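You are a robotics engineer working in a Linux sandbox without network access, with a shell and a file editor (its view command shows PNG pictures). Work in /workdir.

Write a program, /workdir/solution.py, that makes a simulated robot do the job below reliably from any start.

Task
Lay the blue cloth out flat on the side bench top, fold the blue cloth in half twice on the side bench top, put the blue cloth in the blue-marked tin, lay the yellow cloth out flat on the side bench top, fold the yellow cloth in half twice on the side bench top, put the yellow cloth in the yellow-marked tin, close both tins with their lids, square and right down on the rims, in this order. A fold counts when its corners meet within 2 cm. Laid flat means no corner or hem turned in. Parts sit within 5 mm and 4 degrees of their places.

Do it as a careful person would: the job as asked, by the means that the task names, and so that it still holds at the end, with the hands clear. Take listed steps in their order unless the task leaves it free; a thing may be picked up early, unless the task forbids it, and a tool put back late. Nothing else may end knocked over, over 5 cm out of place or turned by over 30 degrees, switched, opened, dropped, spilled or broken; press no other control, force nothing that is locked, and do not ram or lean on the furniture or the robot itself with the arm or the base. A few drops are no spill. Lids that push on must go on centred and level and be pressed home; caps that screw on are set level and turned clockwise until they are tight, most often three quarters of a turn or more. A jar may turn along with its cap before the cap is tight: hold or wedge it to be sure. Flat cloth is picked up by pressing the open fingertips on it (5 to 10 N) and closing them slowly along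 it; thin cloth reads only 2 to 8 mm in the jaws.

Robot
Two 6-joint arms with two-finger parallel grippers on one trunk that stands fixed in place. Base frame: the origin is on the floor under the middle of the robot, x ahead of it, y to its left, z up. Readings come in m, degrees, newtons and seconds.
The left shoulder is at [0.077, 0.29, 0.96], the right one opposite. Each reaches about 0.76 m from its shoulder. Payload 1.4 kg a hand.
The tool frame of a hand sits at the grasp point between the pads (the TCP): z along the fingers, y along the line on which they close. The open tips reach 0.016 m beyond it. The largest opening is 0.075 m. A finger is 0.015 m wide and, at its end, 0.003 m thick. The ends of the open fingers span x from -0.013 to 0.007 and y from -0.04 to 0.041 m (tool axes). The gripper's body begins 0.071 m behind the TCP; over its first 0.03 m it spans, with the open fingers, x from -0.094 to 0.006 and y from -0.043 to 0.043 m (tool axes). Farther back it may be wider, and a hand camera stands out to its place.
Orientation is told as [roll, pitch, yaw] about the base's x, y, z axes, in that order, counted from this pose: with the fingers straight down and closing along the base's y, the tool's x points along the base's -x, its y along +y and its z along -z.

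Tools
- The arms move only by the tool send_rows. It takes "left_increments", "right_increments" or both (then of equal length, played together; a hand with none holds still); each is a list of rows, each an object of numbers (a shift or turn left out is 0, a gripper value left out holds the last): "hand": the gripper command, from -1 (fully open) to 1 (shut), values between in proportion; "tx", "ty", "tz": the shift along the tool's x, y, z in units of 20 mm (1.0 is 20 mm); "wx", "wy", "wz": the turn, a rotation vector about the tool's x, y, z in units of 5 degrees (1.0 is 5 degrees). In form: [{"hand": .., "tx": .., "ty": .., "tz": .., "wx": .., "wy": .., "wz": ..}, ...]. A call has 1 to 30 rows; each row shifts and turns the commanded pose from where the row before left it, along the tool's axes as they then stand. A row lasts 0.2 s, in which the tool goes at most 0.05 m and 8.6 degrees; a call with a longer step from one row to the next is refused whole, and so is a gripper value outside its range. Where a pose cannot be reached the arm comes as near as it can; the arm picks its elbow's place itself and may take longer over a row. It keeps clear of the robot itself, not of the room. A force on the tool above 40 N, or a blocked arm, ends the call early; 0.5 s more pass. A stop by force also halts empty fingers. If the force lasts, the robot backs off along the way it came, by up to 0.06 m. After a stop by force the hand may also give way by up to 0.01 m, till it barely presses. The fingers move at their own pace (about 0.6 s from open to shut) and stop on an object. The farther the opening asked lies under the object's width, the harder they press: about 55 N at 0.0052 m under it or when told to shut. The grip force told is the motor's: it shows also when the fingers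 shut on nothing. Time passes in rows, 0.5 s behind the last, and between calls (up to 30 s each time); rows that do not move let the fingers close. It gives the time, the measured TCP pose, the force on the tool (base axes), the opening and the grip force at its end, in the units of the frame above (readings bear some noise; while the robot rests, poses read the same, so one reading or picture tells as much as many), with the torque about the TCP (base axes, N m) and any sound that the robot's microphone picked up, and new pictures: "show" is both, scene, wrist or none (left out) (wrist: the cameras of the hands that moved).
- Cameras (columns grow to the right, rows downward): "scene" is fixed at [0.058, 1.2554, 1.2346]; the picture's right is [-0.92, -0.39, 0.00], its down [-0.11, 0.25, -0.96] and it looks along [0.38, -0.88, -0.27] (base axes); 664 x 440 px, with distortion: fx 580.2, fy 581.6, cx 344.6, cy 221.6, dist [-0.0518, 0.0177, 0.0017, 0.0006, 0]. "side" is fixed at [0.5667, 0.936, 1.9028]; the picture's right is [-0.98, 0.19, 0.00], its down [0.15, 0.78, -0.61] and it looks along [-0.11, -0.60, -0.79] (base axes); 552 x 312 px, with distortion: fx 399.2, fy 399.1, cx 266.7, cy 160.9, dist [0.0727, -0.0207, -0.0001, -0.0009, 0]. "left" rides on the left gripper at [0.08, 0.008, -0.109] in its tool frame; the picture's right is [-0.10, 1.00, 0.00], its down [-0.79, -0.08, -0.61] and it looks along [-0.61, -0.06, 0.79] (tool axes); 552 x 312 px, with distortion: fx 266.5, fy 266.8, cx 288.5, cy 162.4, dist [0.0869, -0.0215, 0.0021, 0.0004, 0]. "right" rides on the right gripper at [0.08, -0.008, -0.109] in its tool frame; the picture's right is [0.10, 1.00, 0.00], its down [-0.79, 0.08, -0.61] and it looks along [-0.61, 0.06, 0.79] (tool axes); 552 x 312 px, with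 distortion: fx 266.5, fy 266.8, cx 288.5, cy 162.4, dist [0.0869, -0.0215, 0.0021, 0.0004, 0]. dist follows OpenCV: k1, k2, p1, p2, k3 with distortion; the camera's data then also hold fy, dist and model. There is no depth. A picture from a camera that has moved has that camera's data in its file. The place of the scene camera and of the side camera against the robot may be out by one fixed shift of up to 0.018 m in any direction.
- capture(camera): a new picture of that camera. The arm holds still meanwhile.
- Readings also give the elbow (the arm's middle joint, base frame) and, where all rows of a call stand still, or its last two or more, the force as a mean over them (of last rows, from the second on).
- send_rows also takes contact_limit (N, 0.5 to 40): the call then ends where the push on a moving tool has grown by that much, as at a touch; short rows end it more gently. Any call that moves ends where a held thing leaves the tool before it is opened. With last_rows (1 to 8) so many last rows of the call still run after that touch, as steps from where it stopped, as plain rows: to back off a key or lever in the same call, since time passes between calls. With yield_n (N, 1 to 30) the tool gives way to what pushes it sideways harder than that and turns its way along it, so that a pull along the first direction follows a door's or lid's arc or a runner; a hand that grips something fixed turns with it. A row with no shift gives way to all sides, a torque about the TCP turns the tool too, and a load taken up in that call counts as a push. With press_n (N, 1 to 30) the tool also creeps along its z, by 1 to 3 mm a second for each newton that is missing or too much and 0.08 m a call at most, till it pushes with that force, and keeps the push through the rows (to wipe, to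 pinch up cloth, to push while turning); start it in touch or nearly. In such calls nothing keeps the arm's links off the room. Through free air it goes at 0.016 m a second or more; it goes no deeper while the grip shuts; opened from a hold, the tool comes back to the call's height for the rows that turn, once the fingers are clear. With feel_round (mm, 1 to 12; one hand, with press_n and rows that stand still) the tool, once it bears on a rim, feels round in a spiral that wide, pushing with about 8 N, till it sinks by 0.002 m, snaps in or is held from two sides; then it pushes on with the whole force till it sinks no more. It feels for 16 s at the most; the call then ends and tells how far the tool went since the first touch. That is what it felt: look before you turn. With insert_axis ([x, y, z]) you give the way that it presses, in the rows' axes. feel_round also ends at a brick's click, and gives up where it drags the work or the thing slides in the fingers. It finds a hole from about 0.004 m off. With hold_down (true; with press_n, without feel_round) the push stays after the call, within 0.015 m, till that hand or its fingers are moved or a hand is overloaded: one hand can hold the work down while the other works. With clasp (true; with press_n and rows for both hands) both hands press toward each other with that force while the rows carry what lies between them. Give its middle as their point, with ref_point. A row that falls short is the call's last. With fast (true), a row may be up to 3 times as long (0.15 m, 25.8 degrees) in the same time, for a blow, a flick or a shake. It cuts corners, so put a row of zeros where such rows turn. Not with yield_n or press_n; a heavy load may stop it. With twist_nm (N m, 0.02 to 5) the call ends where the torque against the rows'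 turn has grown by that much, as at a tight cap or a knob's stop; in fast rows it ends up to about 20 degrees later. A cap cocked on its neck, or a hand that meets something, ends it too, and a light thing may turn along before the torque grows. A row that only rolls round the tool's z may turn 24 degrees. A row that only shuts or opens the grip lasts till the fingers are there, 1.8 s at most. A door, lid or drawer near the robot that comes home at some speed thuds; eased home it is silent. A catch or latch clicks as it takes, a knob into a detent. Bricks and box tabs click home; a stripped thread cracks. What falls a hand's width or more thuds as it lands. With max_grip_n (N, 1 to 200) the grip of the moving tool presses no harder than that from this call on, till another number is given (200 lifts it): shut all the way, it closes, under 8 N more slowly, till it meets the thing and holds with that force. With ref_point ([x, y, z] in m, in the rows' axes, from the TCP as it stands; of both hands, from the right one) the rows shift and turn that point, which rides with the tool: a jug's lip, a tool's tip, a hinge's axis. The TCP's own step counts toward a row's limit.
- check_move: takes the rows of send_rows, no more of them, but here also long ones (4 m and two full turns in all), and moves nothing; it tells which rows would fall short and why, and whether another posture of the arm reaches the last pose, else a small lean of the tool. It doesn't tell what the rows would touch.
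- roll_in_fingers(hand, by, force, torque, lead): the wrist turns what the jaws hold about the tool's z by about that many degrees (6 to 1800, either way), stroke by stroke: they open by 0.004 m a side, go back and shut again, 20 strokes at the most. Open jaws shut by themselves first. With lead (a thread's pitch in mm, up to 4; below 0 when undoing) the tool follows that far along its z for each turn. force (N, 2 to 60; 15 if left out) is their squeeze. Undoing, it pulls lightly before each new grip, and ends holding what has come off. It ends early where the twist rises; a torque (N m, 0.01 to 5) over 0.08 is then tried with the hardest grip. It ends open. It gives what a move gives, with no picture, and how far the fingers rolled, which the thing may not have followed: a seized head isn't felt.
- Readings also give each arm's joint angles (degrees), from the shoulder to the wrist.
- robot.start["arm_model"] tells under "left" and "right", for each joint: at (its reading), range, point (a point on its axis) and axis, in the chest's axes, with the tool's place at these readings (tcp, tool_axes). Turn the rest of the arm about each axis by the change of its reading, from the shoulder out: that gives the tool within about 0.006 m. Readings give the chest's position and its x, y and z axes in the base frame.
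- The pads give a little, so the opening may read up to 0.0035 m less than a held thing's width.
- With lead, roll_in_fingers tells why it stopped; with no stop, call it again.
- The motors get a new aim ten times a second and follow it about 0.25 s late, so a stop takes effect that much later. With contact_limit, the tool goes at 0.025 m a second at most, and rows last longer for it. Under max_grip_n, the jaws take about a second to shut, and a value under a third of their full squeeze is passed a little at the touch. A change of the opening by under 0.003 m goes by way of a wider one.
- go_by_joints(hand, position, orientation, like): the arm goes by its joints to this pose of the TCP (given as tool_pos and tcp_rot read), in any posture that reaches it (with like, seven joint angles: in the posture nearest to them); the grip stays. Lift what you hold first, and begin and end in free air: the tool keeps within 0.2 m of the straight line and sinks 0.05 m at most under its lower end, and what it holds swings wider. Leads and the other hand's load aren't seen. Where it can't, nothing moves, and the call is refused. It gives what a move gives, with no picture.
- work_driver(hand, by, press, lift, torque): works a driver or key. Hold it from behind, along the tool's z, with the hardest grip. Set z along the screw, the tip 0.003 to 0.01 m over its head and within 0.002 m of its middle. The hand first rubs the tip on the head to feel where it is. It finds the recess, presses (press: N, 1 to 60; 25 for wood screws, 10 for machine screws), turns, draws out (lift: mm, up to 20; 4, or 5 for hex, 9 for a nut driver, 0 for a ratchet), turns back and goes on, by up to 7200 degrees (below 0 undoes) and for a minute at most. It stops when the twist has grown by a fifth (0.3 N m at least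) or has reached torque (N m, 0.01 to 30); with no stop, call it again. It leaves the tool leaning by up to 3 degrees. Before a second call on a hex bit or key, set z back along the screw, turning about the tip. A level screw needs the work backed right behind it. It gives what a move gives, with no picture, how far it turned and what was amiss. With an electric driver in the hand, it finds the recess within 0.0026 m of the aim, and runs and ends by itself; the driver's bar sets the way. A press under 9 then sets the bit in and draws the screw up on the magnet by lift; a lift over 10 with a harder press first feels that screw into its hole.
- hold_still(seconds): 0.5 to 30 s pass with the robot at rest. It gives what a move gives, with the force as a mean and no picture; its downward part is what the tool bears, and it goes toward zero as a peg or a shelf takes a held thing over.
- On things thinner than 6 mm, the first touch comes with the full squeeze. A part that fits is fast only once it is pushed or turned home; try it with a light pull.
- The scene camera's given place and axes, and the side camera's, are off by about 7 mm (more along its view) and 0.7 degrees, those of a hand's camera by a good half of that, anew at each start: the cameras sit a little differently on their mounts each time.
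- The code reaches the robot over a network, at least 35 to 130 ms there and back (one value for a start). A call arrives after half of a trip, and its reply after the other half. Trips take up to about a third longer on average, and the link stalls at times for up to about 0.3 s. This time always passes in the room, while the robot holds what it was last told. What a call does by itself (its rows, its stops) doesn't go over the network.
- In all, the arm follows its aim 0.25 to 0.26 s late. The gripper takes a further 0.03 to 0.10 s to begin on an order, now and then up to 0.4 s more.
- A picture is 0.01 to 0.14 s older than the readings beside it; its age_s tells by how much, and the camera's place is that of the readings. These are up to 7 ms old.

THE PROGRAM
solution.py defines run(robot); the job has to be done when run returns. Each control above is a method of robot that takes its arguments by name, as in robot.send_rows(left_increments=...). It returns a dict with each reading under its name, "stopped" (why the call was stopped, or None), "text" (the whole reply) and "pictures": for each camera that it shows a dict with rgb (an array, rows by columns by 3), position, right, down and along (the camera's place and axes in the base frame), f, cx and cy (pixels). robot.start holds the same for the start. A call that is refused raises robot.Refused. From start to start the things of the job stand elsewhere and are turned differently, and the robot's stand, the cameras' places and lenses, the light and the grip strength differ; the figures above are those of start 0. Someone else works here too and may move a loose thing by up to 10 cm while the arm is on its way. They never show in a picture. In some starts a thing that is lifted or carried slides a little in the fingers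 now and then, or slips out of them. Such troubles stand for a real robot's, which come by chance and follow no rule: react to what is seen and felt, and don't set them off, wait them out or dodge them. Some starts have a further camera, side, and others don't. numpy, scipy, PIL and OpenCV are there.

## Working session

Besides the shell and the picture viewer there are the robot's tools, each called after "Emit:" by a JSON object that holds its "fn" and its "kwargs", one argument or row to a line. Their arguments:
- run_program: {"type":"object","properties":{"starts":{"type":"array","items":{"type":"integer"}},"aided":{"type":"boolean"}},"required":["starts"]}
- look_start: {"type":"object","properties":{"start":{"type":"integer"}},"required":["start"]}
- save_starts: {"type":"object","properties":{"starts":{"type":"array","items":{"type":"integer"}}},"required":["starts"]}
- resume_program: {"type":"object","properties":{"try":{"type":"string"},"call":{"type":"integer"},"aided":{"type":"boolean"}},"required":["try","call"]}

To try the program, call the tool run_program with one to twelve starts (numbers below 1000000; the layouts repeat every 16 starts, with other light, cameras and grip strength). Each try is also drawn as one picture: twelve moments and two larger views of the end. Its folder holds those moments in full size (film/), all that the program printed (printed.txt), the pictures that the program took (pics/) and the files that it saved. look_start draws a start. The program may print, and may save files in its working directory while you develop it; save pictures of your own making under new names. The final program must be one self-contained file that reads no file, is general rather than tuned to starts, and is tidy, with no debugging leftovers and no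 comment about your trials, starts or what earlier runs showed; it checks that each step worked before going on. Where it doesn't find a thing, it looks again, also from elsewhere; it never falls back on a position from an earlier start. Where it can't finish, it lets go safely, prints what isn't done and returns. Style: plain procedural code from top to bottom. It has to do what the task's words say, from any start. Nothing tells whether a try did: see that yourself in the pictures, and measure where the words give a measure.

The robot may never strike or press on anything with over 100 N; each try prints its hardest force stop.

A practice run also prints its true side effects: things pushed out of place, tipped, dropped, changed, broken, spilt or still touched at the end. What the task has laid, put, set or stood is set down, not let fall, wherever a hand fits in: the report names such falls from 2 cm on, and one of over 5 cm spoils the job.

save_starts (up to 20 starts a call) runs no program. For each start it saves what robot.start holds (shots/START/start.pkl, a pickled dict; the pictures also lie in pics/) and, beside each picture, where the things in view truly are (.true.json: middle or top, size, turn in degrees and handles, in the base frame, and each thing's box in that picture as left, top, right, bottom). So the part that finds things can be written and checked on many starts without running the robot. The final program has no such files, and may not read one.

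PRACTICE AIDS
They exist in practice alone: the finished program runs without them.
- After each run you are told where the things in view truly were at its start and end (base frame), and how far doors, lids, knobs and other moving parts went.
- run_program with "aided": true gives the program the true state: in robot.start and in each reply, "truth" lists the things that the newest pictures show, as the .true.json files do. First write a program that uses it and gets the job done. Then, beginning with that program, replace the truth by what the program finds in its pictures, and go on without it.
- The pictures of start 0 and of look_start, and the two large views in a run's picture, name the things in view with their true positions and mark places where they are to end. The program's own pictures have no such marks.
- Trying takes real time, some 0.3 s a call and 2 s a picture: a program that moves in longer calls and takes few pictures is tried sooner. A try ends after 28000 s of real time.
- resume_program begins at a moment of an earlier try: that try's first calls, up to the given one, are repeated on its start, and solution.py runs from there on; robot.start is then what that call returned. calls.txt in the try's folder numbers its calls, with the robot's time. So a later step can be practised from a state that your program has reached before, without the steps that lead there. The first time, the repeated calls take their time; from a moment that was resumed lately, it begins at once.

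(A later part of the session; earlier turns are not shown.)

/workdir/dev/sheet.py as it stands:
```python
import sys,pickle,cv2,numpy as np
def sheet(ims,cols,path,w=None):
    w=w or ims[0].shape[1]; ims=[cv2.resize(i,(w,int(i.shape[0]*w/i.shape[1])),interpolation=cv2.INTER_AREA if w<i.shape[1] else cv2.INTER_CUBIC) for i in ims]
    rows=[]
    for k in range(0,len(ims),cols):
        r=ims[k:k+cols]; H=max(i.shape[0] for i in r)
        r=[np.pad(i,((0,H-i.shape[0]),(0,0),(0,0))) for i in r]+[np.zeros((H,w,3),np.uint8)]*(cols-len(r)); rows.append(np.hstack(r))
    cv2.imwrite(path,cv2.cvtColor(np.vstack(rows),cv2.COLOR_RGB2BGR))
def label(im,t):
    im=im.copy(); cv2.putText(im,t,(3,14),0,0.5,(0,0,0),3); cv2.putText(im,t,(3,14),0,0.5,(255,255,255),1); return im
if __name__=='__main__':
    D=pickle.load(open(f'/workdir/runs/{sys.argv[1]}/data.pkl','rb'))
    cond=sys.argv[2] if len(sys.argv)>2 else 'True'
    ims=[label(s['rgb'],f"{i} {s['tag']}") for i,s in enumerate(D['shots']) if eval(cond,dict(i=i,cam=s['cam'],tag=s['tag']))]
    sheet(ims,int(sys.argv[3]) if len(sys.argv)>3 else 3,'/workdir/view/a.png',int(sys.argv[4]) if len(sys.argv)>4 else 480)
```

```bash
cd /workdir; cat dev/p3_cloth.py
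```

```text
# ---------------------------------------------------------------- seeing cloth

CLOTH = 0.235  # side of a cloth
TIN, TIN_HEIGHT = 0.168, 0.04
MAP_STEP = 0.001
SEAM = {"blue": 0.04, "yellow": 0.025}  # least contrast of the seam along a hem


def cloth_pixels(view, colour):
    """Mask of the pixels that are more than half cloth of this colour."""
    red, green, blue = np.moveaxis(np.log(cv2.GaussianBlur(view["rgb"].astype(np.float32), (0, 0), 0.8) + 4), 2, 0)
    half = blue - red > 0.03 if colour == "blue" else green - blue > 0.66
    return half & grown(opened(tint(view, colour), 2), 3)


def cloth_and_ground(view, colour, inside_tin=False):
    """Masks of the pixels that show this cloth and of those that show what it lies on."""
    clear = ~grown(ARMS[view["hand"]]["fingers"], 7)
    own = cloth_pixels(view, colour)
    ground = grown(opened((tint(view, "wood") | tint(view, COLOURS[colour == "blue"])) & ~own, 2), 5) | inside_tin
    return own & clear, ground & ~own & clear


def in_tins(points, margin):
    """Mask of the points that lie over a tin or within the margin of one."""
    a, b = STATE["tins"].values()
    along = unit(b - a)
    off = points[..., :2] - (a + b) / 2
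    return (np.abs(off @ along) < (distance(a, b) + TIN) / 2 + margin) & (np.abs(off @ [-along[1], along[0]]) < TIN / 2 + margin)


def find_bench(views):
    """Note the bench's nearest and farthest x."""
    points = grid(np.mean(list(STATE["tins"].values()), axis=0) + [0, 0.1], 0.45, 0.004)
    wood = sum(sample(view, tint(view, "wood"), points) for view in views)
    seen = sum(sample(view, ~ARMS[view["hand"]]["fingers"], points) for view in views)
    top = blobs(opened((wood > 0.6 * seen) & (seen > 1.5), 3), 1)[0]
    rows = np.nonzero(top.sum(1) > 20)[0]
    STATE["near"], STATE["far"] = points[rows[0], 0, 0], points[rows[-1], 0, 0]


def cloth_shape(views, colour, middle, half=0.26, height=0.001, step=MAP_STEP, inside_tin=False):
    """The cloth's footprint as the views agree on it, or None."""
    points = grid(middle, half, step, height)
    cloth, bare = np.sum([[sample(view, mask, points) for mask in cloth_and_ground(view, colour, inside_tin)] for view in views], axis=0)
    share = cloth / np.maximum(cloth + bare, 0.9)
    mask = cv2.GaussianBlur(share, (0, 0), 0.8) > 1 - 0.5 / np.sqrt(np.maximum(cloth + bare, 1))
    parts = blobs(closed(mask, 3) & (in_tins(points, 0.0) == inside_tin), 0.0008 / step ** 2)
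    if not parts:
        return None
    contour = max(cv2.findContours(parts[0].astype(np.uint8), cv2.RETR_EXTERNAL, cv2.CHAIN_APPROX_NONE)[0], key=len)[:, 0]
    ring = ndimage.gaussian_filter1d(points[contour[:, 1], contour[:, 0], :2], 1.0, axis=0, mode="wrap")
    ring = np.vstack([ring, ring[:1]])
    length = np.r_[0, np.cumsum(np.linalg.norm(np.diff(ring, axis=0), axis=1))]
    outline = np.stack([np.interp(np.arange(0, length[-1], 0.001), length, ring[:, k]) for k in (0, 1)], -1)
    filled = ndimage.binary_fill_holes(parts[0])
    return dict(outline=outline, points=points[..., :2], mask=filled, area=filled.sum() * step ** 2,
                middle=points[filled][:, :2].mean(0), bare=bare)


def cross(a, b):
    return a[..., 0] * b[..., 1] - a[..., 1] * b[..., 0]


def fit_line(points):
    """A point on the best line, its direction from the first point to the last, and the scatter about it."""
    middle = points.mean(0)
    way = np.linalg.svd(points - middle, full_matrices=False)[2][0]
    return middle, way * np.sign(way @ (points[-1] - points[0])), cross(points - middle, way).std()


def meeting(a, b):
    """Where two lines (point, direction) meet."""
    return a[0] + a[1] * cross(b[0] - a[0], b[1]) / (cross(a[1], b[1]) or 1e-9)


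def along_ring(values, width, axis=0):
    return ndimage.gaussian_filter1d(np.asarray(values, float), width, axis=axis, mode="wrap")


def stitch_brightness(view, colour):
    """A picture in which the pale thread stands out from the cloth."""
    return np.log(view["rgb"] @ ([0.6, 0.4, 0.0] if colour == "blue" else [0.0, 0.3, 0.7]) + 5)


def stitching(view, colour, outline):
    """For each point of the outline, the contrast of a hem's seam just inside it, and how well the view shows that."""
    tangent = np.roll(outline, -4, 0) - np.roll(outline, 4, 0)
    inward = np.c_[-tangent[:, 1], tangent[:, 0], np.zeros(len(outline))] / np.linalg.norm(tangent, axis=1)[:, None]
    points = np.c_[outline, np.full(len(outline), STATE["bench_z"] + 0.001)]
    depths = np.arange(-0.008, 0.008, 0.0005)[:, None, None]
    cloth = cloth_pixels(view, colour)
    edge = along_ring(0.008 - sample(view, cloth, points + depths * inward).sum(0) * 0.0005, 2)
    across = points + (depths + 0.006 + edge[:, None]) * inward
    shown = sample(view, ~grown(ARMS[view["hand"]]["fingers"], 5), across).min(0) * (np.abs(edge) < 0.007)
    profile = along_ring(sample(view, stitch_brightness(view, colour), across), 4, axis=1)
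    ridge = (profile[11:19] - np.maximum(profile[6:14], profile[16:24])).max(0)
    way = view["place"] - points
    return ridge, ndimage.minimum_filter1d(shown, 13, mode="wrap") * way[:, 2] * 0.25 ** 3 / (way * way).sum(1) ** 2


def read_hems(shape, views, colour):
    """Mark the points of the outline that are hem and not fold."""
    ridge, weight = np.array([stitching(view, colour, shape["outline"]) for view in views]).transpose(1, 0, 2)
    shape["shown"] = weight.sum(0)
    shape["seam"] = (np.clip(ridge / SEAM[colour], -1, 3) * weight).sum(0) / (shape["shown"] + 0.01)
    shape["hem"] = shape["seam"] > 0.8


def find_vertices(shape):
    """Indices of the outline's kinks, and the angle by which it turns left at each of its points."""
    outline = shape["outline"]
    ahead, behind = np.roll(outline, -12, 0) - outline, outline - np.roll(outline, 12, 0)
    bend = along_ring(np.arctan2(cross(behind, ahead), (ahead * behind).sum(1)), 1)
    size = np.abs(bend)
    return np.nonzero((size > 35 * DEG) & (size == ndimage.maximum_filter1d(size, 17, mode="wrap")))[0], bend


def find_corners(shape):
    """Indices of the cloth's own corners on the outline: two hems meet there at about a right angle."""
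    vertices, bend = find_vertices(shape)
    return [k for k in vertices if 60 * DEG < bend[k] < 112 * DEG
            and all(shape["hem"].take(k + way * np.arange(8, 20), mode="wrap").mean() > 0.5 for way in (1, -1))]


def find_hems(shape):
    """Stretches (first index, last index) of the outline that run along one hem."""
    count = len(shape["outline"])
    hem = ndimage.grey_closing(shape["hem"].astype(np.uint8), 19, mode="wrap") > 0
    hem[find_vertices(shape)[0]] = False
    breaks = np.nonzero(~hem)[0]
    return [(first, last) for first, last in zip(breaks, np.roll(breaks, -1)) if (last - first) % count > 30]


def plan_views(hand, targets, count, sharp):
    """Poses from which the hand's camera sees the targets steeply and from different sides; sharp asks for near ones."""
    rng = STATE["chance"]
    middle = (targets.min(0) + targets.max(0)) / 2
    points = np.c_[targets, np.full(len(targets), STATE["bench_z"])]
    out = heading(middle - ARMS[hand]["base"][:2])
    clear = np.pad(~grown(ARMS[hand]["fingers"], 25)[12:-12, 12:-12], 12).astype(np.float32)
    options = []
    for _ in range(2500):
        aim = above(middle + rng.uniform(0, 0.7) * (targets[rng.integers(len(targets))] - middle), 0)
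        upright = aim, attitude(out + rng.uniform(-100, 100) * DEG, rng.uniform(-36, 10) * DEG)
        rotation = leant(upright, max(rng.uniform(-20, 45), 0) * DEG, out)[1]
        pose = viewing_pose(hand, aim, rng.uniform(0.21, 0.45), rotation, rng.uniform(-0.36, -0.2))
        if pose[0][2] < STATE["bench_z"] + 0.085 or leeway(hand, pose) < 2.5 * DEG:
            continue
        view = dict(ARMS[hand]["lens"])
        view["place"], view["axes"] = lens_pose(hand, pose)
        reach = np.linalg.norm(view["place"] - points, axis=1)
        steep = (view["place"][2] - aim[2]) / reach
        options.append((pose, view["place"], sample(view, clear, points[None])[0] * steep * (0.21 / reach) ** (1.5 if sharp else 0.3)))
        if len(options) == 250:
            break
    poses, places, wanted = [], [], np.ones(len(targets))
    for _ in range(count if options else 0):
        pose, place, seen = max(options, key=lambda o: (o[2] @ wanted) * (0.1 + min([0.12] + [distance(o[1], p) for p in places])))
        poses.append(pose)
        places.append(place)
        wanted *= np.exp(-2.5 * seen)
    poses.sort(key=lambda pose: solve(hand, pose)[5])
    return poses if ARMS[hand]["joints"][5] < 0 else poses[::-1]


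def views_of(hand, targets, count, sharp=False):
    return [look(hand) for pose in plan_views(hand, targets, count, sharp) if travel({hand: pose}, gaps={hand: OPEN}, rest=2)]


def around(middle, radius):
    return np.array([middle[:2] + radius * toward(angle) for angle in np.arange(0, 360, 20) * DEG])


def survey_cloth(colour, height=0.001):
    """Look at the cloth until all of its outline has been seen from close by."""
    targets, views, shape = STATE["cloths"][colour], [], None
    for count in (2, 3, 2, 2):
        views += views_of("left", targets, count, shape is not None)
        middle, rough = (targets.mean(0), True) if shape is None else (shape["middle"], False)
        shape = cloth_shape(views, colour, middle, height=height) if views else None
        if shape is None:
            search_bench()
            targets = STATE["cloths"][colour]
            continue
        read_hems(shape, views, colour)
        STATE["cloths"][colour] = targets = shape["outline"][::20]
        if not rough:
            targets = shape["outline"][shape["shown"] < 0.05][::8]
            if len(targets) < 8:
                break
    return shape


def find_cloths(views):
    """Note roughly where the cloths lie."""
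    middle = np.mean(list(STATE["tins"].values()), axis=0)
    for colour in COLOURS:
        shape = cloth_shape(views, colour, middle + [0, 0.35], 0.5, 0.01, 0.004)
        if shape is not None:
            STATE["cloths"][colour] = shape["outline"][::25]


def search_bench():
    """Sweep the left hand's camera along the bench for the cloths."""
    x = (STATE["near"] + STATE["far"]) / 2
    y = max(tin[1] for tin in STATE["tins"].values())
    find_cloths([view for spot in ([x - 0.1, y + 0.3], [x - 0.1, y + 0.52], [x + 0.08, y + 0.5])
                 for view in views_of("left", around(np.array(spot), 0.15), 1)])
```

```bash
cd /workdir; cat dev/p4_hold.py
```

```text
# ---------------------------------------------------------------- pinching cloth

PINCH_GAP = 0.034
PINCH_PUSH = 6.0  # friction adds about 3 N
MARGIN = 0.007  # from the cloth's edge to a fingertip


def clear_of_tins(pose):
    centres, radii = ball_centres(pose), HAND_BALLS[:, 3]
    low = centres[:, 2] - radii < STATE["bench_z"] + TIN_HEIGHT + 0.005
    return not in_tins(centres[low], radii[low] + 0.005).any()


def closing_pose(grip, part, height=0.0):
    """The pose when the jaws have shut by this part.

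    Two fingers on the cloth close evenly and pinch up its top layer. In a scoop the inner finger
    stays and pins all layers, and the hand tilts to keep the outer one on the bench, under their hems.
    """
    outer, inner = grip["bite"]
    if not grip["layers"]:
        return tip_pose((outer + inner) / 2, height, grip["rotation"])
    gap = distance(outer, inner) * (1 - part)
    tilt = min(np.arctan2(0.001 + 0.00065 * grip["layers"], gap), 15 * DEG)
    pose = tip_pose(inner + (outer - inner) * (1 - part) / 2, height + np.sin(tilt) * gap / 2, grip["rotation"])
    return leant(pose, tilt, heading(inner - outer))


def find_bite(grip, mask):
    """The places (outer, inner) of the two fingertips nearest to the grip's target, or None."""
    points, target = grip["points"], grip["target"]
    across = toward(grip["yaw"] + np.pi / 2)
    if grip["layers"]:
        strip = (points[mask & (np.abs(cross(points - target, across)) < 0.008)] - target) @ across
        if len(strip) < 600:
            return None
        way = -np.sign(strip.mean())
        edge = target + way * across * np.percentile(way * strip, 99)
        return edge + way * across * 0.012, edge - way * across * (grip["gap"] - 0.003)
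    depth = ndimage.distance_transform_edt(mask) * MAP_STEP
    rows, columns = np.round(across * grip["gap"] / 2 / MAP_STEP).astype(int)
    room = np.minimum(np.roll(depth, (rows, columns), (0, 1)), np.roll(depth, (-rows, -columns), (0, 1)))
    spot = points.reshape(-1, 2)[np.where(room >= MARGIN, np.linalg.norm(points - target, axis=2), 1).argmin()]
    if distance(spot, target) > 0.025 + grip["gap"] / 2:
        return None
    return sorted([spot + across * grip["gap"] / 2, spot - across * grip["gap"] / 2], key=lambda tip: distance(tip, target))


def make_grip(hand, shape, target, yaw, layers=0, least_lean=-21):
    """The most upright pinch with this yaw next to the target (a scoop, if layers are given), or None."""
    row, column = np.round((target - shape["points"][0, 0]) / MAP_STEP).astype(int)
    near = np.s_[max(row - 90, 0):row + 90, max(column - 90, 0):column + 90]
    grip = dict(points=shape["points"][near], mask=shape["mask"][near], target=target, yaw=yaw, gap=PINCH_GAP, layers=layers)
    grip["bite"] = find_bite(grip, grip["mask"])
    if grip["bite"] is None or in_tins(np.array(grip["bite"]), 0.022).any():
        return None
    for lean in sorted(range(least_lean, 43, 3), key=abs):
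        grip.update(rotation=attitude(yaw, lean * DEG), cost=abs(lean * DEG) + distance(grip["bite"][0], target) / 0.02)
        poses = closing_pose(grip, 1), closing_pose(grip, 0, 0.04)
        if all(leeway(hand, pose) > DEG for pose in poses) and clear_of_tins(poses[0]):
            return grip
    return None


def find_grips(hand, shape, target):
    """All ways for the hand to pinch the cloth next to the target."""
    yaws = heading(target - ARMS[hand]["base"][:2]) + np.arange(-105, 106, 15) * DEG
    return [grip for yaw in yaws if (grip := make_grip(hand, shape, target, yaw))]


def holds(hand):
    return STATE["reply"][hand + "_finger_gap"] > 0.0004


def approach(hand, colour, grip):
    """Look at the place from close by and bring the open fingertips just over it."""
    rotation, spot = grip["rotation"], np.mean(grip["bite"], axis=0)
    if not (travel({hand: within_reach(hand, tip_pose(spot, 0.08, rotation))}, gaps={hand: OPEN})
            and move({hand: within_reach(hand, tip_pose(spot - 0.03 * toward(grip["yaw"]), 0.058, rotation))}, rest=2)):
        return False
    view = look(hand)
    level = np.dstack([grip["points"], np.full(grip["mask"].shape, STATE["bench_z"] + 0.001)])
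    own, bare = (sample(view, mask, level) > 0.5 for mask in cloth_and_ground(view, colour))
    bite = find_bite(grip, grown(grip["mask"], 41 if grip["layers"] else 5) & ~bare & (grip["mask"] | own))
    if bite is None or distance(np.mean(bite, axis=0), spot) > 0.025:
        print("the cloth isn't where it was seen")
        return False
    grip["bite"] = bite
    high, low = closing_pose(grip, 0, 0.05), closing_pose(grip, 0, 0.018)
    play({hand: straight(aimed(hand), high, 2) + straight(high, low, 3)}, gaps={hand: distance(*bite)}, rest=2)
    settle({hand: low}, 0.002)
    return not cut_short()


def shut_on(grips):
    """Press the fingertips down and shut them slowly; return the hands that got nothing, open and lifted again."""
    parts = np.linspace(0, 1, 11).repeat(2)  # the jaws don't follow steps of under 3 mm
    push = PINCH_PUSH + 3 * any(grip["layers"] for grip in grips.values())
    paths = {hand: straight(aimed(hand), closing_pose(grip, 0), 5) + [closing_pose(grip, part) for part in parts]
             for hand, grip in grips.items()}
    gaps = {hand: distance(*grip["bite"]) * np.r_[np.ones(5), 1 - parts] for hand, grip in grips.items()}
    done = play(paths, gaps, push=[0, 0, 0, 0, 0, push / 2, push], rest=3, free=False)
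    for _ in range(4):  # a ply that slides in the closing jaws ends the call
        if done or "left the tool" not in cut_short():
            break
        k = max(5, min(np.abs(gaps[hand] - STATE["reply"][hand + "_finger_gap"]).argmin() for hand in grips))
        done = play({hand: paths[hand][k:] for hand in grips}, {hand: gaps[hand][k:] for hand in grips}, push=push, rest=3, free=False)
    for hand in grips:
        DEV(hand, grips[hand])
    if done:
        move({hand: here(hand, 0.012) for hand in grips}, stride=0.005, rest=2)
    missed = [hand for hand in grips if not (done and holds(hand))]
    if missed:
        play({hand: [closing_pose(grips[hand], part, 0.001 * grips[hand]["layers"]) for part in (1, 1, 0.8, 0.6, 0.4, 0.2, 0)] for hand in missed},
             {hand: gaps[hand][0] * np.r_[0, np.linspace(0, 1, 6)] for hand in missed}, push=PINCH_PUSH / 3 * done, free=False)
        rise(missed, 0.06, stride=0.02)
    return missed


def pinch(colour, grips):
    """Pinch the cloth with one hand or with both at once, trying again with a wider bite where it fails."""
    missed = list(grips)
    for _ in range(3):
        if not all(approach(hand, colour, grips[hand]) for hand in missed):
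            return False
        missed = shut_on({hand: grips[hand] for hand in missed})
        if not missed:
            return all(holds(hand) for hand in grips)
        for hand in missed:
            grips[hand]["gap"] += 0.007
    return False


def release(shifts, gap=PINCH_GAP, push=0.0):
    """Open the fingers while the hands shift, which smooths the pinched cloth out, and lift them."""
    play({hand: [aimed(hand)] * 2 + straight(aimed(hand), (aimed(hand)[0] + np.r_[shift, 0], aimed(hand)[1]), 10)
          for hand, shift in shifts.items()},
         gaps={hand: np.r_[0, np.linspace(0, gap, 10)] for hand in shifts}, push=[push / 2, push], rest=1, free=False)
    rise(shifts, 0.08, stride=0.02)


def carry(route, stride=0.025, **options):
    """Move the hands in step through a list of their poses; tell whether they still hold cloth."""
    paths = {hand: [] for hand in route[0]}
    last = {hand: aimed(hand) for hand in paths}
    for goals in map(apart, route):
        count = max(steps_between(last[hand], goals[hand], stride) for hand in paths)
        for poses in zip(*(straight(last[hand], goals[hand], count) for hand in paths)):
            for hand, pose in apart(dict(zip(paths, poses))).items():
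                paths[hand].append(pose)
        last = goals
    return play(paths, free=False, **options) and all(holds(hand) for hand in paths)


def here(hand, height, shift=0.0):
    """The hand's present pose, with the fingertips at this height and shifted."""
    return tip_pose(tip_of(aimed(hand))[:2] + shift, height, aimed(hand)[1])


def work_spot(colour, depth=CLOTH, wanted=0.02):
    """The middle of a place for cloth of this depth: near the robot, between the tins and the other cloth."""
    x = max(STATE["near"] + 0.03 + depth / 2, ARMS["left"]["base"][0] + 0.335)
    lowest = max(tin[1] for tin in STATE["tins"].values()) + TIN / 2 + CLOTH / 2 + 0.045
    y = max(wanted, lowest + 0.035)
    for other, outline in STATE["cloths"].items():
        beside = outline[np.abs(outline[:, 0] - x) < depth / 2 + 0.04]
        if other != colour and len(beside):
            y = min(y, beside[:, 1].min() - CLOTH / 2 - 0.04)
    return np.array([x, max(y, lowest)])


def set_down(colour):
    """Lower cloth that the hands may still hold on to the free part of the bench and let go."""
    shut = [hand for hand in HANDS if ARMS[hand]["gap"] == 0]
    if not shut:
        return
    tips = np.array([tip_of(measured(hand)) for hand in shut])
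    if any(holds(hand) for hand in shut):
        if tips[:, 2].max() > STATE["bench_z"] + 0.1:
            shift = work_spot(colour) - tips[:, :2].mean(0)
            carry([{hand: here(hand, 0.22, shift) for hand in shut}])
        carry([{hand: here(hand, 0.02) for hand in shut}])
    release({hand: np.zeros(2) for hand in shut})


# ---------------------------------------------------------------- holding an edge with both hands

def jaws(grip):
    """Where the fingertips meet."""
    return tip_of(closing_pose(grip, 1))[:2]


def tilted_away(hand, grips):
    """The pose in which a hand that holds its grip leaves room for the other one, or None."""
    grip, other = grips[hand], grips[OTHER[hand]]
    for lean in range(0, 46, 6):
        pose = within_reach(hand, leant(closing_pose(grip, 1, 0.006), lean * DEG, heading(jaws(other) - jaws(grip))))
        if leeway(hand, pose) > 0 and clear_of_tins(pose) and all(
                clearance({hand: pose, OTHER[hand]: tip_pose(jaws(other) - back * toward(other["yaw"]), height, other["rotation"])})
                > ARM_ROOM for back, height in ((0, 0), (0, 0.08), (0.03, 0.058))):
            return pose
    return None


def hem_scoops(shape, ends, twist):
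    """The pairs (none or one) of scoops across a hem near its ends; held so, the cloth hangs without waves."""
    pair = [make_grip(hand, shape, end + unit(other - end) * 0.02, -SIDE[hand] * np.pi / 2 - twist, 1, 9)
            for hand, end, other in zip(HANDS, ends, ends[::-1])]
    return [pair] if all(pair) else []


def plan_hold(shape, edges, ways=(1, -1)):
    """The best grips on the two ends of one of the edges (cost, end, end, shortfall, whole hem?), or None.

    The edge is to be turned to run along y. Then the hands have the plan's yaws, and the
    edge faces along x (way +1) or against it (way -1).
    """
    options, known = [], {}
    for cost, first, last, shortfall, whole in edges:
        for ends, shift in (((first, last), shortfall / 2), ((last, first), -shortfall / 2)):
            twist = wrap(np.pi / 2 - heading(ends[0] - ends[1]))
            way = 1 if cross(ends[0] - ends[1], shape["middle"] - ends[1]) > 0 else -1
            if abs(twist) > 115 * DEG or way not in ways:
                continue
            keys = [(hand, *end) for hand, end in zip(HANDS, ends)]
            for key in set(keys) - set(known):
                known[key] = find_grips(key[0], shape, np.array(key[1:]))
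            for pair in list(itertools.product(*(known[key] for key in keys))) + (hem_scoops(shape, ends, twist) if whole else []):
                wanted = np.array([grip["yaw"] + twist for grip in pair])
                yaws = wanted if pair[0]["layers"] else np.clip(wanted, -55 * DEG, 55 * DEG)
                effort = -3 if pair[0]["layers"] else (2 * abs(wanted - yaws) + 0.3 * abs(yaws)).sum()
                options.append(dict(cost=cost + (effort + sum(grip["cost"] for grip in pair) + abs(twist)) / 2,
                                    grips=dict(zip(HANDS, pair)), yaws=dict(zip(HANDS, yaws)), way=way, twist=twist, shift=shift))
    for plan in sorted(options, key=lambda plan: plan["cost"])[:300]:
        for plan["first"] in HANDS:
            if tilted_away(plan["first"], plan["grips"]):
                return plan
    return None


def pinch_in_turn(colour, plan):
    grips, first = plan["grips"], plan["first"]
    return pinch(colour, {first: grips[first]}) and carry([{first: tilted_away(first, grips) or here(first, 0.006)}]) \
        and pinch(colour, {OTHER[first]: grips[OTHER[first]]})


def span():
    return distance(*(tip_of(measured(hand)) for hand in HANDS))


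def edge_at(plan, x, y, height, twist=0.0, lean=0.0):
    """Poses of the hands that hold the edge with its middle at x, y, turned by twist from the y axis."""
    return {hand: leant(tip_pose([x, y] + toward(np.pi / 2 + twist) * SIDE[hand] * plan["width"] / 2, height,
                                 attitude(plan["yaws"][hand] + twist)), lean, twist) for hand in HANDS}


def hang(plan, x, y, height):
    """Lift the pinched edge to this place and turn it to run along y."""
    first, last = {hand: here(hand, 0.05) for hand in HANDS}, edge_at(plan, x, y, height)
    route = [first]
    for k, poses in enumerate(zip(*(straight(first[hand], last[hand], 4) for hand in HANDS))):
        left, right = (tip_of(pose)[:2] for pose in poses)
        route.append({hand: tip_pose((left + right) / 2 + SIDE[hand] * unit(left - right) * plan["width"] / 2,
                                     height * (0.55, 0.8, 0.95, 1)[k], pose[1]) for hand, pose in zip(HANDS, poses)})
    return carry(route, rest=3)


def slip_off(shifts):
    """Open the fingers just above the cloth, so that scooped hems unfold, and draw the hands outward and up."""
    move({hand: here(hand, 0.014, shift * 0.3) for hand, shift in shifts.items()}, gaps={hand: 0.022 for hand in shifts},
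         stride=0.004, rest=2, free=False)
    move({hand: within_reach(hand, here(hand, 0.035, shift * 0.7)) for hand, shift in shifts.items()}, stride=0.01, free=False)
    rise(shifts, 0.08)


def let_go(plan):
    """Leave the held corners flat: slip off scooped ones, press pinched ones down and stroke them outward."""
    ways = {hand: toward(heading(grip["bite"][0] - grip["bite"][1]) + plan["yaws"][hand] - grip["yaw"])
            for hand, grip in plan["grips"].items()}
    shifts = {hand: way * 0.7 * PINCH_GAP for hand, way in ways.items()}
    if plan["grips"]["left"]["layers"]:
        slip_off(shifts)
    else:
        carry([{hand: here(hand, 0) for hand in HANDS}], stride=0.004)
        release(shifts, push=4)
```

```bash
cd /workdir; cat dev/p5_flat.py dev/p6_fold.py; cat dev/rec.py dev/x_fold.py dev/build.py dev/L dev/off.py
```

```text
# ---------------------------------------------------------------- laying flat

ROUNDS = 14


def spread(plan, middle):
    """Lift the cloth by the held edge, pull that taut and lay the cloth down, trailing behind it."""
    way, high = plan["way"], CLOTH + 0.03
    first, last = middle[0] - way * (CLOTH / 2 + 0.07), middle[0] + way * (CLOTH / 2 - 0.015)
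    if way > 0:
        first = max(first, STATE["near"] - 0.03, ARMS["left"]["base"][0] + 0.18)
    plan["width"] = span()
    y = middle[1] + max(plan["width"] - CLOTH + 0.03, 0) / 2
    if not hang(plan, first, y, high):
        return False
    while span() > plan["width"] - 0.011 and plan["width"] < 1.3 * CLOTH:
        plan["width"] += 0.016
        y = middle[1] + max(plan["width"] - CLOTH + 0.03, 0) / 2
        if not carry([edge_at(plan, first, y, high)], stride=0.004, rest=2):
            return False
    print("taut at %.3f of %.3f" % (span(), plan["width"]))
    plan["width"] = span() + 0.004
    roll = -way * 25 * DEG * plan["grips"]["left"]["layers"]
    if not carry([edge_at(plan, x, y, height, 0, lean) for x, height, lean in (
            (first, high - 0.03, 0), (first + way * 0.07, CLOTH - 0.05, 0), (last - way * 0.02, 0.025, roll),
            (last - way * 0.007, 0.013, roll), (last, 0.008, roll))], stride=0.02):
        return False
    let_go(plan)
    return True


def draw_out(colour, shape):
    """Lift the heap by a corner, or else by a tip of it, and trail it over the free part of the bench."""
    corners, (vertices, bend) = find_corners(shape), find_vertices(shape)
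    options = [(grip["cost"] + 2 * (k not in corners) + (not shape["hem"][k]) + STATE["chance"].uniform(0, 0.7)
                + tried_before(grip["target"]), grip)
               for k in list(vertices[bend[vertices] > 0]) + list(range(0, len(bend), 80))
               for grip in find_grips("left", shape, shape["outline"][k])]
    if not options:
        return False
    grip = min(options, key=lambda option: option[0])[1]
    STATE["tried"].append(grip["target"])
    if not pinch(colour, {"left": grip}):
        return False
    tail, head = work_spot(colour) + [0.05, -0.1], work_spot(colour) + [-0.04, 0.17]
    rotation = attitude(np.clip(yaw_of(aimed("left")[1]), -50 * DEG, 20 * DEG))
    top = tip_pose(tail, 0.33, rotation)
    up = [here("left", 0.05), here("left", 0.2, (shape["middle"] - grip["target"]) / 2), straight(here("left", 0.33), top, 2)[0], top]
    down = [tip_pose(tail + (head - tail) * part, height, rotation) for part, height in ((0.2, 0.25), (0.9, 0.03), (1, 0.008))]
    if not (carry([{"left": pose} for pose in up], stride=0.03, rest=3) and carry([{"left": pose} for pose in down])):
        return False
    release({"left": unit(head - tail) * PINCH_GAP / 2})
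    return True


def tried_before(target):
    """The extra cost of a target for the attempts that have just failed near it."""
    return 1.5 * sum(distance(target, tried) < 0.03 for tried in STATE["tried"])


def rated_edges(shape):
    """Pairs of outline points to spread the cloth by, the best first: ends of a hem, or tips far apart."""
    outline, corners, (vertices, bend) = shape["outline"], find_corners(shape), find_vertices(shape)
    pairs = []
    for first, last in find_hems(shape):
        length = (last - first) % len(outline) * 0.001
        if 0.13 < length < 1.1 * CLOTH:
            loose = [k not in corners for k in (first, last)]
            pairs.append((max(CLOTH - length, 0) / 0.025 + 1.5 * sum(loose), first, last, (CLOTH - length) * (loose[1] - loose[0]),
                          distance(outline[first], outline[last]) > 0.21))
    for a, b in itertools.combinations(vertices[bend[vertices] > 0], 2):
        if distance(outline[a], outline[b]) > 0.16:
            pairs.append((10 - 8 * distance(outline[a], outline[b]) + sum(k not in corners for k in (a, b)), a, b, 0, False))
    return sorted([(cost + STATE["chance"].uniform(0, 0.7) + tried_before(outline[a]) + tried_before(outline[b]),
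                    outline[a], outline[b], *rest) for cost, a, b, *rest in pairs], key=lambda edge: edge[0])


def find_quad(shape):
    """Corners of the four-sided figure that fits the outline: near right, far right, far left, near left."""
    outline = shape["outline"]
    middle, _, angle = cv2.minAreaRect(outline.astype(np.float32))
    sides = []
    for normal in wrap(angle * DEG, np.pi / 2) + np.array([2, 3, 0, 1]) * np.pi / 2:
        out, along = (outline - middle) @ toward(normal), (outline - middle) @ toward(normal + np.pi / 2)
        sides.append(fit_line(outline[out.max() - out < np.minimum(along.max() - np.abs(along) - 0.01, out.max())]))
    return np.array([meeting(sides[k], sides[(k + 1) % 4]) for k in range(4)])


def off_outline(shape, points):
    return np.linalg.norm(shape["outline"] - points[:, None], axis=2).min(1)


def lies_flat(shape):
    """Whether the footprint is the whole square, with four sharp corners."""
    quad = find_quad(shape)
    sides = np.linalg.norm(quad - np.roll(quad, 1, 0), axis=1)
    print("flat? area %.2f hem %.2f corners %d" % (shape["area"] / CLOTH ** 2, shape["hem"].mean(), len(find_corners(shape))),
          np.round(sides * 1e3), np.round(off_outline(shape, quad) * 1e3))
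    return shape["area"] > 0.96 * CLOTH ** 2 and np.abs(sides / CLOTH - 1).max() < 0.06 and off_outline(shape, quad).max() < 0.012


def lay_flat(colour):
    """Spread the cloth again and again until it lies flat; return its footprint, or None."""
    for _ in range(ROUNDS):
        shape = survey_cloth(colour)
        DEV("state")
        if shape is None:
            return None
        if lies_flat(shape):
            return shape
        plan = plan_hold(shape, rated_edges(shape)[:8])
        if plan is None:
            done = draw_out(colour, shape)
        else:
            print("plan: way", plan["way"], "cost %.1f" % plan["cost"], "yaws", np.round(np.array(list(plan["yaws"].values())) / DEG))
            STATE["tried"] += [grip["target"] for grip in plan["grips"].values()]
            done = pinch_in_turn(colour, plan) and spread(plan, work_spot(colour) + [0, plan["shift"]])
        set_down(colour)
        park(["right"])
        if done:
            STATE["cloths"][colour], STATE["tried"] = around(work_spot(colour), 0.16), []
    return None


# ---------------------------------------------------------------- folding

def outline_corners(shape):
    """The outline's farthest points along its diagonals: near right, far right, far left, near left."""
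    quad = find_quad(shape)
    ways = [unit(quad[k] - quad[k - 1]) + unit(quad[k] - quad[(k + 1) % 4]) for k in range(4)]
    return np.array([shape["outline"][(shape["outline"] @ way).argmax()] for way in ways])


def find_lower_corners(colour, expected):
    """The corners (left, right) of the hem that has come to lie on the bench, and how clearly they show."""
    corners, scores = [], []
    for hand in HANDS:
        view = look(hand)
        points = grid(expected + [0, SIDE[hand] * CLOTH / 2], 0.09, MAP_STEP, 0.002)[:, ::-SIDE[hand]]
        cloth, bare = (cv2.blur(sample(view, mask, points), (20, 20)) for mask in cloth_and_ground(view, colour))
        score = cloth[50:-30, 50:-30] + (bare[30:-50, 50:-30] + bare[50:-30, 30:-50]) / 2
        row, column = np.unravel_index(score.argmax(), score.shape)
        corners.append(points[40 + row, 40 + column, :2])
        scores.append(score.max())
    print("lower corners", np.round(np.array(corners) * 1e3).tolist(), np.round(scores, 2), "expected", np.round(expected * 1e3))
    return np.array(corners), min(scores)


def first_fold(colour, shape):
    """Lift the cloth by its near hem, lay the lower half down, turn back and lay the held hem on the lower one."""
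    corners = outline_corners(shape)
    plan = plan_hold(shape, [(0, corners[0], corners[3], 0, True)], ways=[-1])
    if plan is None or not pinch_in_turn(colour, plan):
        return False
    MARK(plan)
    return lay_doubled(colour, plan)


def lay_doubled(colour, plan):
    plan["width"] = max(span(), distance(*map(jaws, plan["grips"].values()))) + 0.004
    beyond = turn(plan["twist"] * UP)[:2, :2] @ np.mean([grip["target"] - jaws(grip) for grip in plan["grips"].values()], axis=0)
    x, y = work_spot(colour, CLOTH / 2, 0.08) - [CLOTH / 4, 0]
    if not hang(plan, x - 0.06, y, CLOTH + 0.015):
        return False
    rep("hang")
    for _ in range(3):
        if not carry([edge_at(plan, x + ahead, y, up) for ahead, up in (
                (-0.06, CLOTH + 0.01), (-0.05, 0.225), (0.0, 0.205), (0.04, 0.18), (0.09, 0.135))], stride=0.016, rest=2):
            return False
        lower, score = find_lower_corners(colour, np.array([x, y + beyond[1]]))
        rep("landed")
        if score > 1.6 and abs(distance(*lower) - CLOTH) < 0.025:
            break
    else:
        return False
    twist = heading(lower[0] - lower[1]) - np.pi / 2
    route = [edge_at(plan, *(lower.mean(0) - [0, beyond[1]] + toward(twist) * ahead), up, twist, lean * DEG) for ahead, up, lean in (
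        (0.105, 0.115, 0), (0.125, 0.085, 0), (0.09, 0.085, 15), (0.05, 0.052, 30), (0.03, 0.022, 30), (0.02, 0.008, 30))]
    if not carry(route, stride=0.012):
        return False
    rep("over")
    let_go(plan)
    rep("fold1")
    return True


def lift_edge(hand, colour, shape, first, last, layers):
    """Scoop up the edge between two corners with all its layers; return the grip, or None."""
    yaw = heading(last - first)
    yaw -= np.pi * np.round((yaw - heading(first - ARMS[hand]["base"][:2])) / np.pi)
    grip = make_grip(hand, shape, 0.55 * first + 0.45 * last, yaw, layers)
    for _ in range(3 if grip else 0):
        if not pinch(colour, {hand: grip}):
            return None
        outer, inner = grip["bite"]
        inward = unit(inner - outer)
        if not carry([{hand: here(hand, 0.05, inward * 0.02)}], stride=0.012, rest=2):
            return None
        view = look(hand)
        strip = np.array([[above(outer + inward * depth + unit(first - last) * aside, 0.001) for depth in np.arange(0.012, 0.034, 0.002)]
                          for aside in np.arange(-0.02, 0.04, 0.002)])
        cloth, bare = (sample(view, mask, strip).mean() for mask in cloth_and_ground(view, colour))
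        print("left behind: cloth %.2f bare %.2f gap %.1f" % (cloth, bare, STATE["reply"][hand + "_finger_gap"] * 1e3))
        rep("lifted")
        if STATE["reply"][hand + "_finger_gap"] > {2: 0.00195, 4: 0.0031}[layers]:
            return grip
        carry([{hand: tip_pose(inner + inward * 0.006, 0.005, grip["rotation"])}], stride=0.012)
        release({hand: -inward * 0.015})
    return None


def second_fold(colour, shape):
    """Turn the right half over on to the left one; the hand rolls so that the hems unfold as it lets go."""
    corners = outline_corners(shape)
    grip = lift_edge("left", colour, shape, corners[0], corners[1], 2)
    if grip is None:
        return False
    start = grip["bite"][1]
    way = unit(corners[3] - corners[0])
    length = 2 * ((corners[0] + corners[3]) / 2 - start) @ way + 0.006
    rotation = attitude(heading(way) - np.pi / 2)
    route = [{"left": leant(tip_pose(start + way * ahead, up, rotation), roll * DEG, heading(-way))} for ahead, up, roll in (
        (0.055, 0.075, 5), (length / 2, 0.088, 20), (length - 0.055, 0.078, 35), (length - 0.022, 0.052, 45),
        (length - 0.004, 0.025, 45), (length, 0.01, 45), (length + 0.022, 0.03, 45), (length + 0.022, 0.08, 10))]
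    if not carry(route[:-2], stride=0.012, rest=1):
        return False
    rep("over")
    move({"left": here("left", 0.016)}, gaps={"left": 0.02}, rest=2, free=False)
    carry(route[-2:], stride=0.012)
    rep("fold2")
    return True


def stow(colour, shape):
    """Take the folded cloth by its open long edge and trail it into its tin."""
    corners = outline_corners(shape)
    park(["left"])
    if lift_edge("right", colour, shape, corners[3], corners[0], 4) is None:
        return False
    tin = STATE["tins"][colour]
    route = [{"right": leant(tip_pose(tin + [-0.005, aside], up, attitude(0)), roll * DEG, -np.pi / 2)} for aside, up, roll in (
        (-0.035, 0.165, 10), (-0.035, 0.095, 10), (-0.02, 0.07, 15), (0.018, 0.03, 20), (0.027, 0.01, 20))]
    if not carry([{"right": here("right", 0.09, [0.03, 0])}, {"right": here("right", 0.165, [0.04, 0])}, route[0]], stride=0.02, rest=3):
        return False
    rep("hang")
    look("right")
    if not carry(route[1:], stride=0.012, rest=1):
        return False
    rep("in")
    look("right")
    slip_off({"right": np.array([0, 0.02])})
    rep("stowed")
    return True

# ================= DEV ONLY =================
import os, pickle, time, sys, traceback, builtins, copy
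REC = dict(views=[], calls=[], notes=[])
START = int(os.getcwd().split('start')[-1].split('_')[0]) if 'start' in os.getcwd() else -1
_T0 = time.time()
def print(*a, **k):
    with open('log.txt', 'a') as f:
        builtins.print('[%d %.0fs %.0fr]' % (len(REC['calls']), STATE['reply']['time'] if 'reply' in STATE else 0, time.time() - _T0), *a, file=f)
np.set_printoptions(precision=3, suppress=True, linewidth=200)
class Rec:
    def __init__(s, robot): s.r = robot; s.start = robot.start; s.Refused = robot.Refused
    def __getattr__(s, name):
        def call(**k):
            try: out = getattr(s.r, name)(**k)
            except s.r.Refused:
                print('refused',name); raise
            REC['calls'].append(dict(name=name, out={a: b for a, b in out.items() if a not in ('pictures', 'text', 'truth')}, cmd={h:ARMS[h]['command'] for h in ARMS},by=[f.name for f in traceback.extract_stack()[-6:-1]]))
            if name == 'capture': REC['truth'] = out.get('truth')
            for line in out['text'].splitlines():
                if 'sound' in line or 'heard' in line or 'short' in line: print('   >>', line[:200])
            return out
        return call
_look = look
def keep(v, tag):
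    d = {k: x for k, x in v.items() if k != 'rgb'}
    d.update(png=cv2.imencode('.png', v['rgb'])[1], tag=tag, truth=REC.get('truth'), call=len(REC['calls']), time=STATE['reply']['time']); v['id'] = d['id'] = len(REC['views']); REC['views'].append(d)
def look(hand, tag=None):
    v = _look(hand); v['truth'] = REC.get('truth')
    keep(v, tag or '/'.join(f.name for f in traceback.extract_stack()[-4:-1] if f.name[0] != '<')); return v
def snap(cam, tag=''):
    v = dict(STATE['robot'].capture(camera=cam)['pictures'][cam]); v['hand'] = cam; keep(v, tag); return v
def truth(name, cam='side', tag=None):
    for c in (cam, 'scene'):
        if c not in STATE['robot'].start['pictures'] and c == 'side' and not REC.get('resumed'): continue
        if tag: snap(c, tag)
        else: STATE['robot'].capture(camera=c)
        t = [t for t in REC['truth'] or [] if t['name'] == name]
        if t: return t if 'lid' in name else t[0]
def mark(name):
    STATE['reply'] = STATE['robot'].hold_still(seconds=0.5)
    n = len(REC['calls']) + REC.get('base', 0)
    pickle.dump(dict(ARMS=ARMS, STATE={k: v for k, v in STATE.items() if k not in ('robot', 'survey')}, n=n), open(f'mark_{n}.pkl', 'wb')); print('MARK', name, n)
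def restore(robot, path):
    d = pickle.load(open('/workdir/runs/' + path, 'rb')); ARMS.update(d['ARMS']); STATE.update(d['STATE'], robot=robot); STATE.setdefault('tried',[]); REC.update(base=d['n'], resumed=True)
def dump():
    pickle.dump(dict(REC, ARMS=ARMS, STATE={k: v for k, v in STATE.items() if k not in ('robot', 'survey')}), open('data.pkl', 'wb'))
def frame_fix(robot):
    T={t['name']:t for t in robot.start.get('truth') or []}
    if 'blue-marked tin' not in T or 'yellow-marked tin' not in T: return
    a,b=(np.array(T[c+'-marked tin']['top'][:2]) for c in COLOURS); p,q=(STATE['tins'][c] for c in COLOURS)
    R=turn(UP*(heading(q-p)-heading(b-a)))[:2,:2]; STATE['fix']=(R,(p+q)/2-R@(a+b)/2)
def mine(P):
    P=np.array(P,float); R,t=STATE['fix']; return np.concatenate([P[...,:2]@R.T+t,P[...,2:]-0.73],-1)
def DEV(tag,grip=None):
    t=truth(STATE['colour']+' cloth',tag=None if grip is not None else tag,cam='side' if grip is not None else 'scene') if 'fix' in STATE else None
    c=np.full((4,3),np.nan) if t is None else mine(t['own_corners'])
    if grip is not None:
        d=np.linalg.norm(c[:,:2]-grip['target'],axis=1); r=STATE['reply']
        print('  pinch',tag,np.round(grip['target'],2),'yaw %.0f lean %.0f'%(grip['yaw']/DEG,np.arccos(-grip['rotation'][2,2]*.99999)/DEG),'corner',d.argmin(),'off %.0f'%(d.min()*1e3),'F %.0f'%r[tag+'_contact_force'][2],'gap %.1f'%(r[tag+'_finger_gap']*1e3))
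    elif t is not None and tag!='taut': print(tag,'open',t['lies_open'],'top %.0f'%((t['top_z']-.73)*1e3),'sides',np.round(np.linalg.norm(c-np.roll(c,1,0),axis=1)*1e3),'diag',np.round(np.linalg.norm(c[:2]-c[2:],axis=1)*1e3),'z',np.round(c[:,2]*1e3))
    return t
_cloth_shape=cloth_shape
def cloth_shape(views,*a,**k):
    s=_cloth_shape(views,*a,**k); REC.setdefault('shapes',[]).append(([v.get('id') for v in views],a,k,sys._getframe(1).f_code.co_name)); return s
def begin(robot):
    set_up(robot); calibrate(); frame_fix(robot); find_bench(STATE['survey']); park(['right']); search_bench(); print('bench',STATE['near'],STATE['far'],{c:o.mean(0) for c,o in STATE['cloths'].items()}); mark('cal')
def rep(tag):
    t=truth(STATE['colour']+' cloth',cam='scene',tag=tag) or truth(STATE['colour']+' cloth')
    if t: print(tag,'top %.0f'%((t['top_z']-.73)*1e3),np.round(mine(t['own_corners'])*1e3).astype(int).tolist(),t.get('lies_open'),[np.round((tip_of(measured(h))-above([0,0],0))*1e3).astype(int).tolist()+[STATE['reply'][h+'_finger_gap']] for h in HANDS if ARMS[h]['gap']==0])
    return t
def MARK(plan):
    STATE['plan']=plan; rep('pinched'); mark('pinched'); return True

def run(robot):
    restore(robot,'034_start2/mark_217.pkl'); colour='blue'
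    if not lay_doubled(colour,STATE['plan']): return
    park(['right']); STATE['shape']=shape=survey_cloth(colour); print(np.round(outline_corners(shape)*1e3).tolist()); mark('fold1')
    if not second_fold(colour,shape): return
    STATE['shape']=shape=survey_cloth(colour); print(np.round(outline_corners(shape)*1e3).tolist()); mark('fold2')
    print(stow(colour,shape)); views_of('right',around(STATE['tins'][colour],0.08),2)
import sys,glob
src=''.join(open(f).read() for f in sorted(glob.glob('/workdir/dev/p[0-9]_*.py')))
open('/workdir/dev/lib.py','w').write(src)
if len(sys.argv)>1 and sys.argv[1]=='lib': sys.exit()
if len(sys.argv)>1:
    src+=open('/workdir/dev/rec.py').read()+open(f'/workdir/dev/{sys.argv[1]}.py').read()+'''
_run = run
def run(robot):
    try: _run(Rec(robot))
    except Exception: print(traceback.format_exc()); builtins.print('CRASH', traceback.format_exc()[-300:])
    finally: dump()
'''
open('/workdir/solution.py','w').write(src.rstrip()+'\n'); compile(src,'s','exec')
#!/bin/bash
# L runprefix [grep -E pattern] [width]
for d in /workdir/runs/$1*; do echo "== $(basename $d)"; grep -v "MARK\|>>" $d/log.txt | grep -E "${2:-.}" | sed 's/ [0-9]*s [0-9]*r\]/]/g; s/np.float64//g; s/\. / /g; s/  */ /g; s/; the commanded pose.*//' | cut -c1-${3:-160}; done
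import sys,glob,pickle,os; sys.path.insert(0,'/workdir/dev')
import lib; from lib import *
from sheet import sheet,label
np.set_printoptions(precision=3,suppress=True,linewidth=200)
def runs(pat): return sorted(os.path.basename(os.path.dirname(f)) for f in glob.glob(f'/workdir/runs/{pat}*/data.pkl'))
def load(run):
    D=pickle.load(open(f'/workdir/runs/{run}/data.pkl','rb')); ARMS.update(D['ARMS']); STATE.clear(); STATE.update(D['STATE'])
    for v in D['views']: v['rgb']=cv2.imdecode(v['png'],1)
    return D
def tr(v,name):
    t=[t for t in v['truth'] or [] if t['name']==name]; return t[0] if t else None
if __name__=='__main__':
    ims=[]
    for r in (runs(sys.argv[1][:-1]) if sys.argv[1][-1]=='*' else sys.argv[1].split(',')):
        D=load(r); cond=sys.argv[2] if len(sys.argv)>2 else 'True'
        ims+=[label(s['rgb'],f"{r[4:]} {i} {s['tag'][-30:]}") for i,s in enumerate(D['views']) if eval(cond,dict(i=i,n=len(D['views']),cam=s['hand'],tag=s['tag'],call=s['call']))]
    sheet(ims,int(sys.argv[3]) if len(sys.argv)>3 else 3,'/workdir/view/a.png',int(sys.argv[4]) if len(sys.argv)>4 else 480)
```

```bash
cd /workdir; dev/L 035 . 220; python3 dev/off.py 035_start2 "True" 3 552; nproc; free -g
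```

```text
== 035_start2
[2] hang top 262 [[251, 208, 35], [272, -11, 22], [272, -39, 258], [273, 193, 246]] 0.11 [[278, 174, 248, 0.0018], [277, -17, 246, 0.0016]]
[5] lower corners [[299.0, 163.0], [290.0, -15.0]] [1.54 1.95] expected [336 80.]
[6] landed top 154 [[303, 221, 1], [293, -17, 5], [426, -38, 149], [420, 195, 133]] 0.53 [[423, 177, 133, 0.0018], [426, -16, 135, 0.0016]]
[9] lower corners [[291.0, 170.0], [286.0, -21.0]] [1.53 1.93] expected [336 80.]
[10] landed top 154 [[293, 218, 1], [288, -22, 6], [424, -38, 150], [420, 193, 132]] 0.56 [[423, 175, 132, 0.0018], [425, -16, 135, 0.0016]]
[13] lower corners [[294.0, 168.0], [286.0, -18.0]] [1.54 1.91] expected [336 80.]
[14] landed top 154 [[297, 221, 1], [287, -19, 6], [427, -38, 150], [421, 195, 133]] 0.56 [[424, 177, 133, 0.0018], [427, -16, 136, 0.0016]]
2
               total        used        free      shared  buff/cache   available
Mem:               3           0           3           0           0           3
Swap:              0           0           0
```

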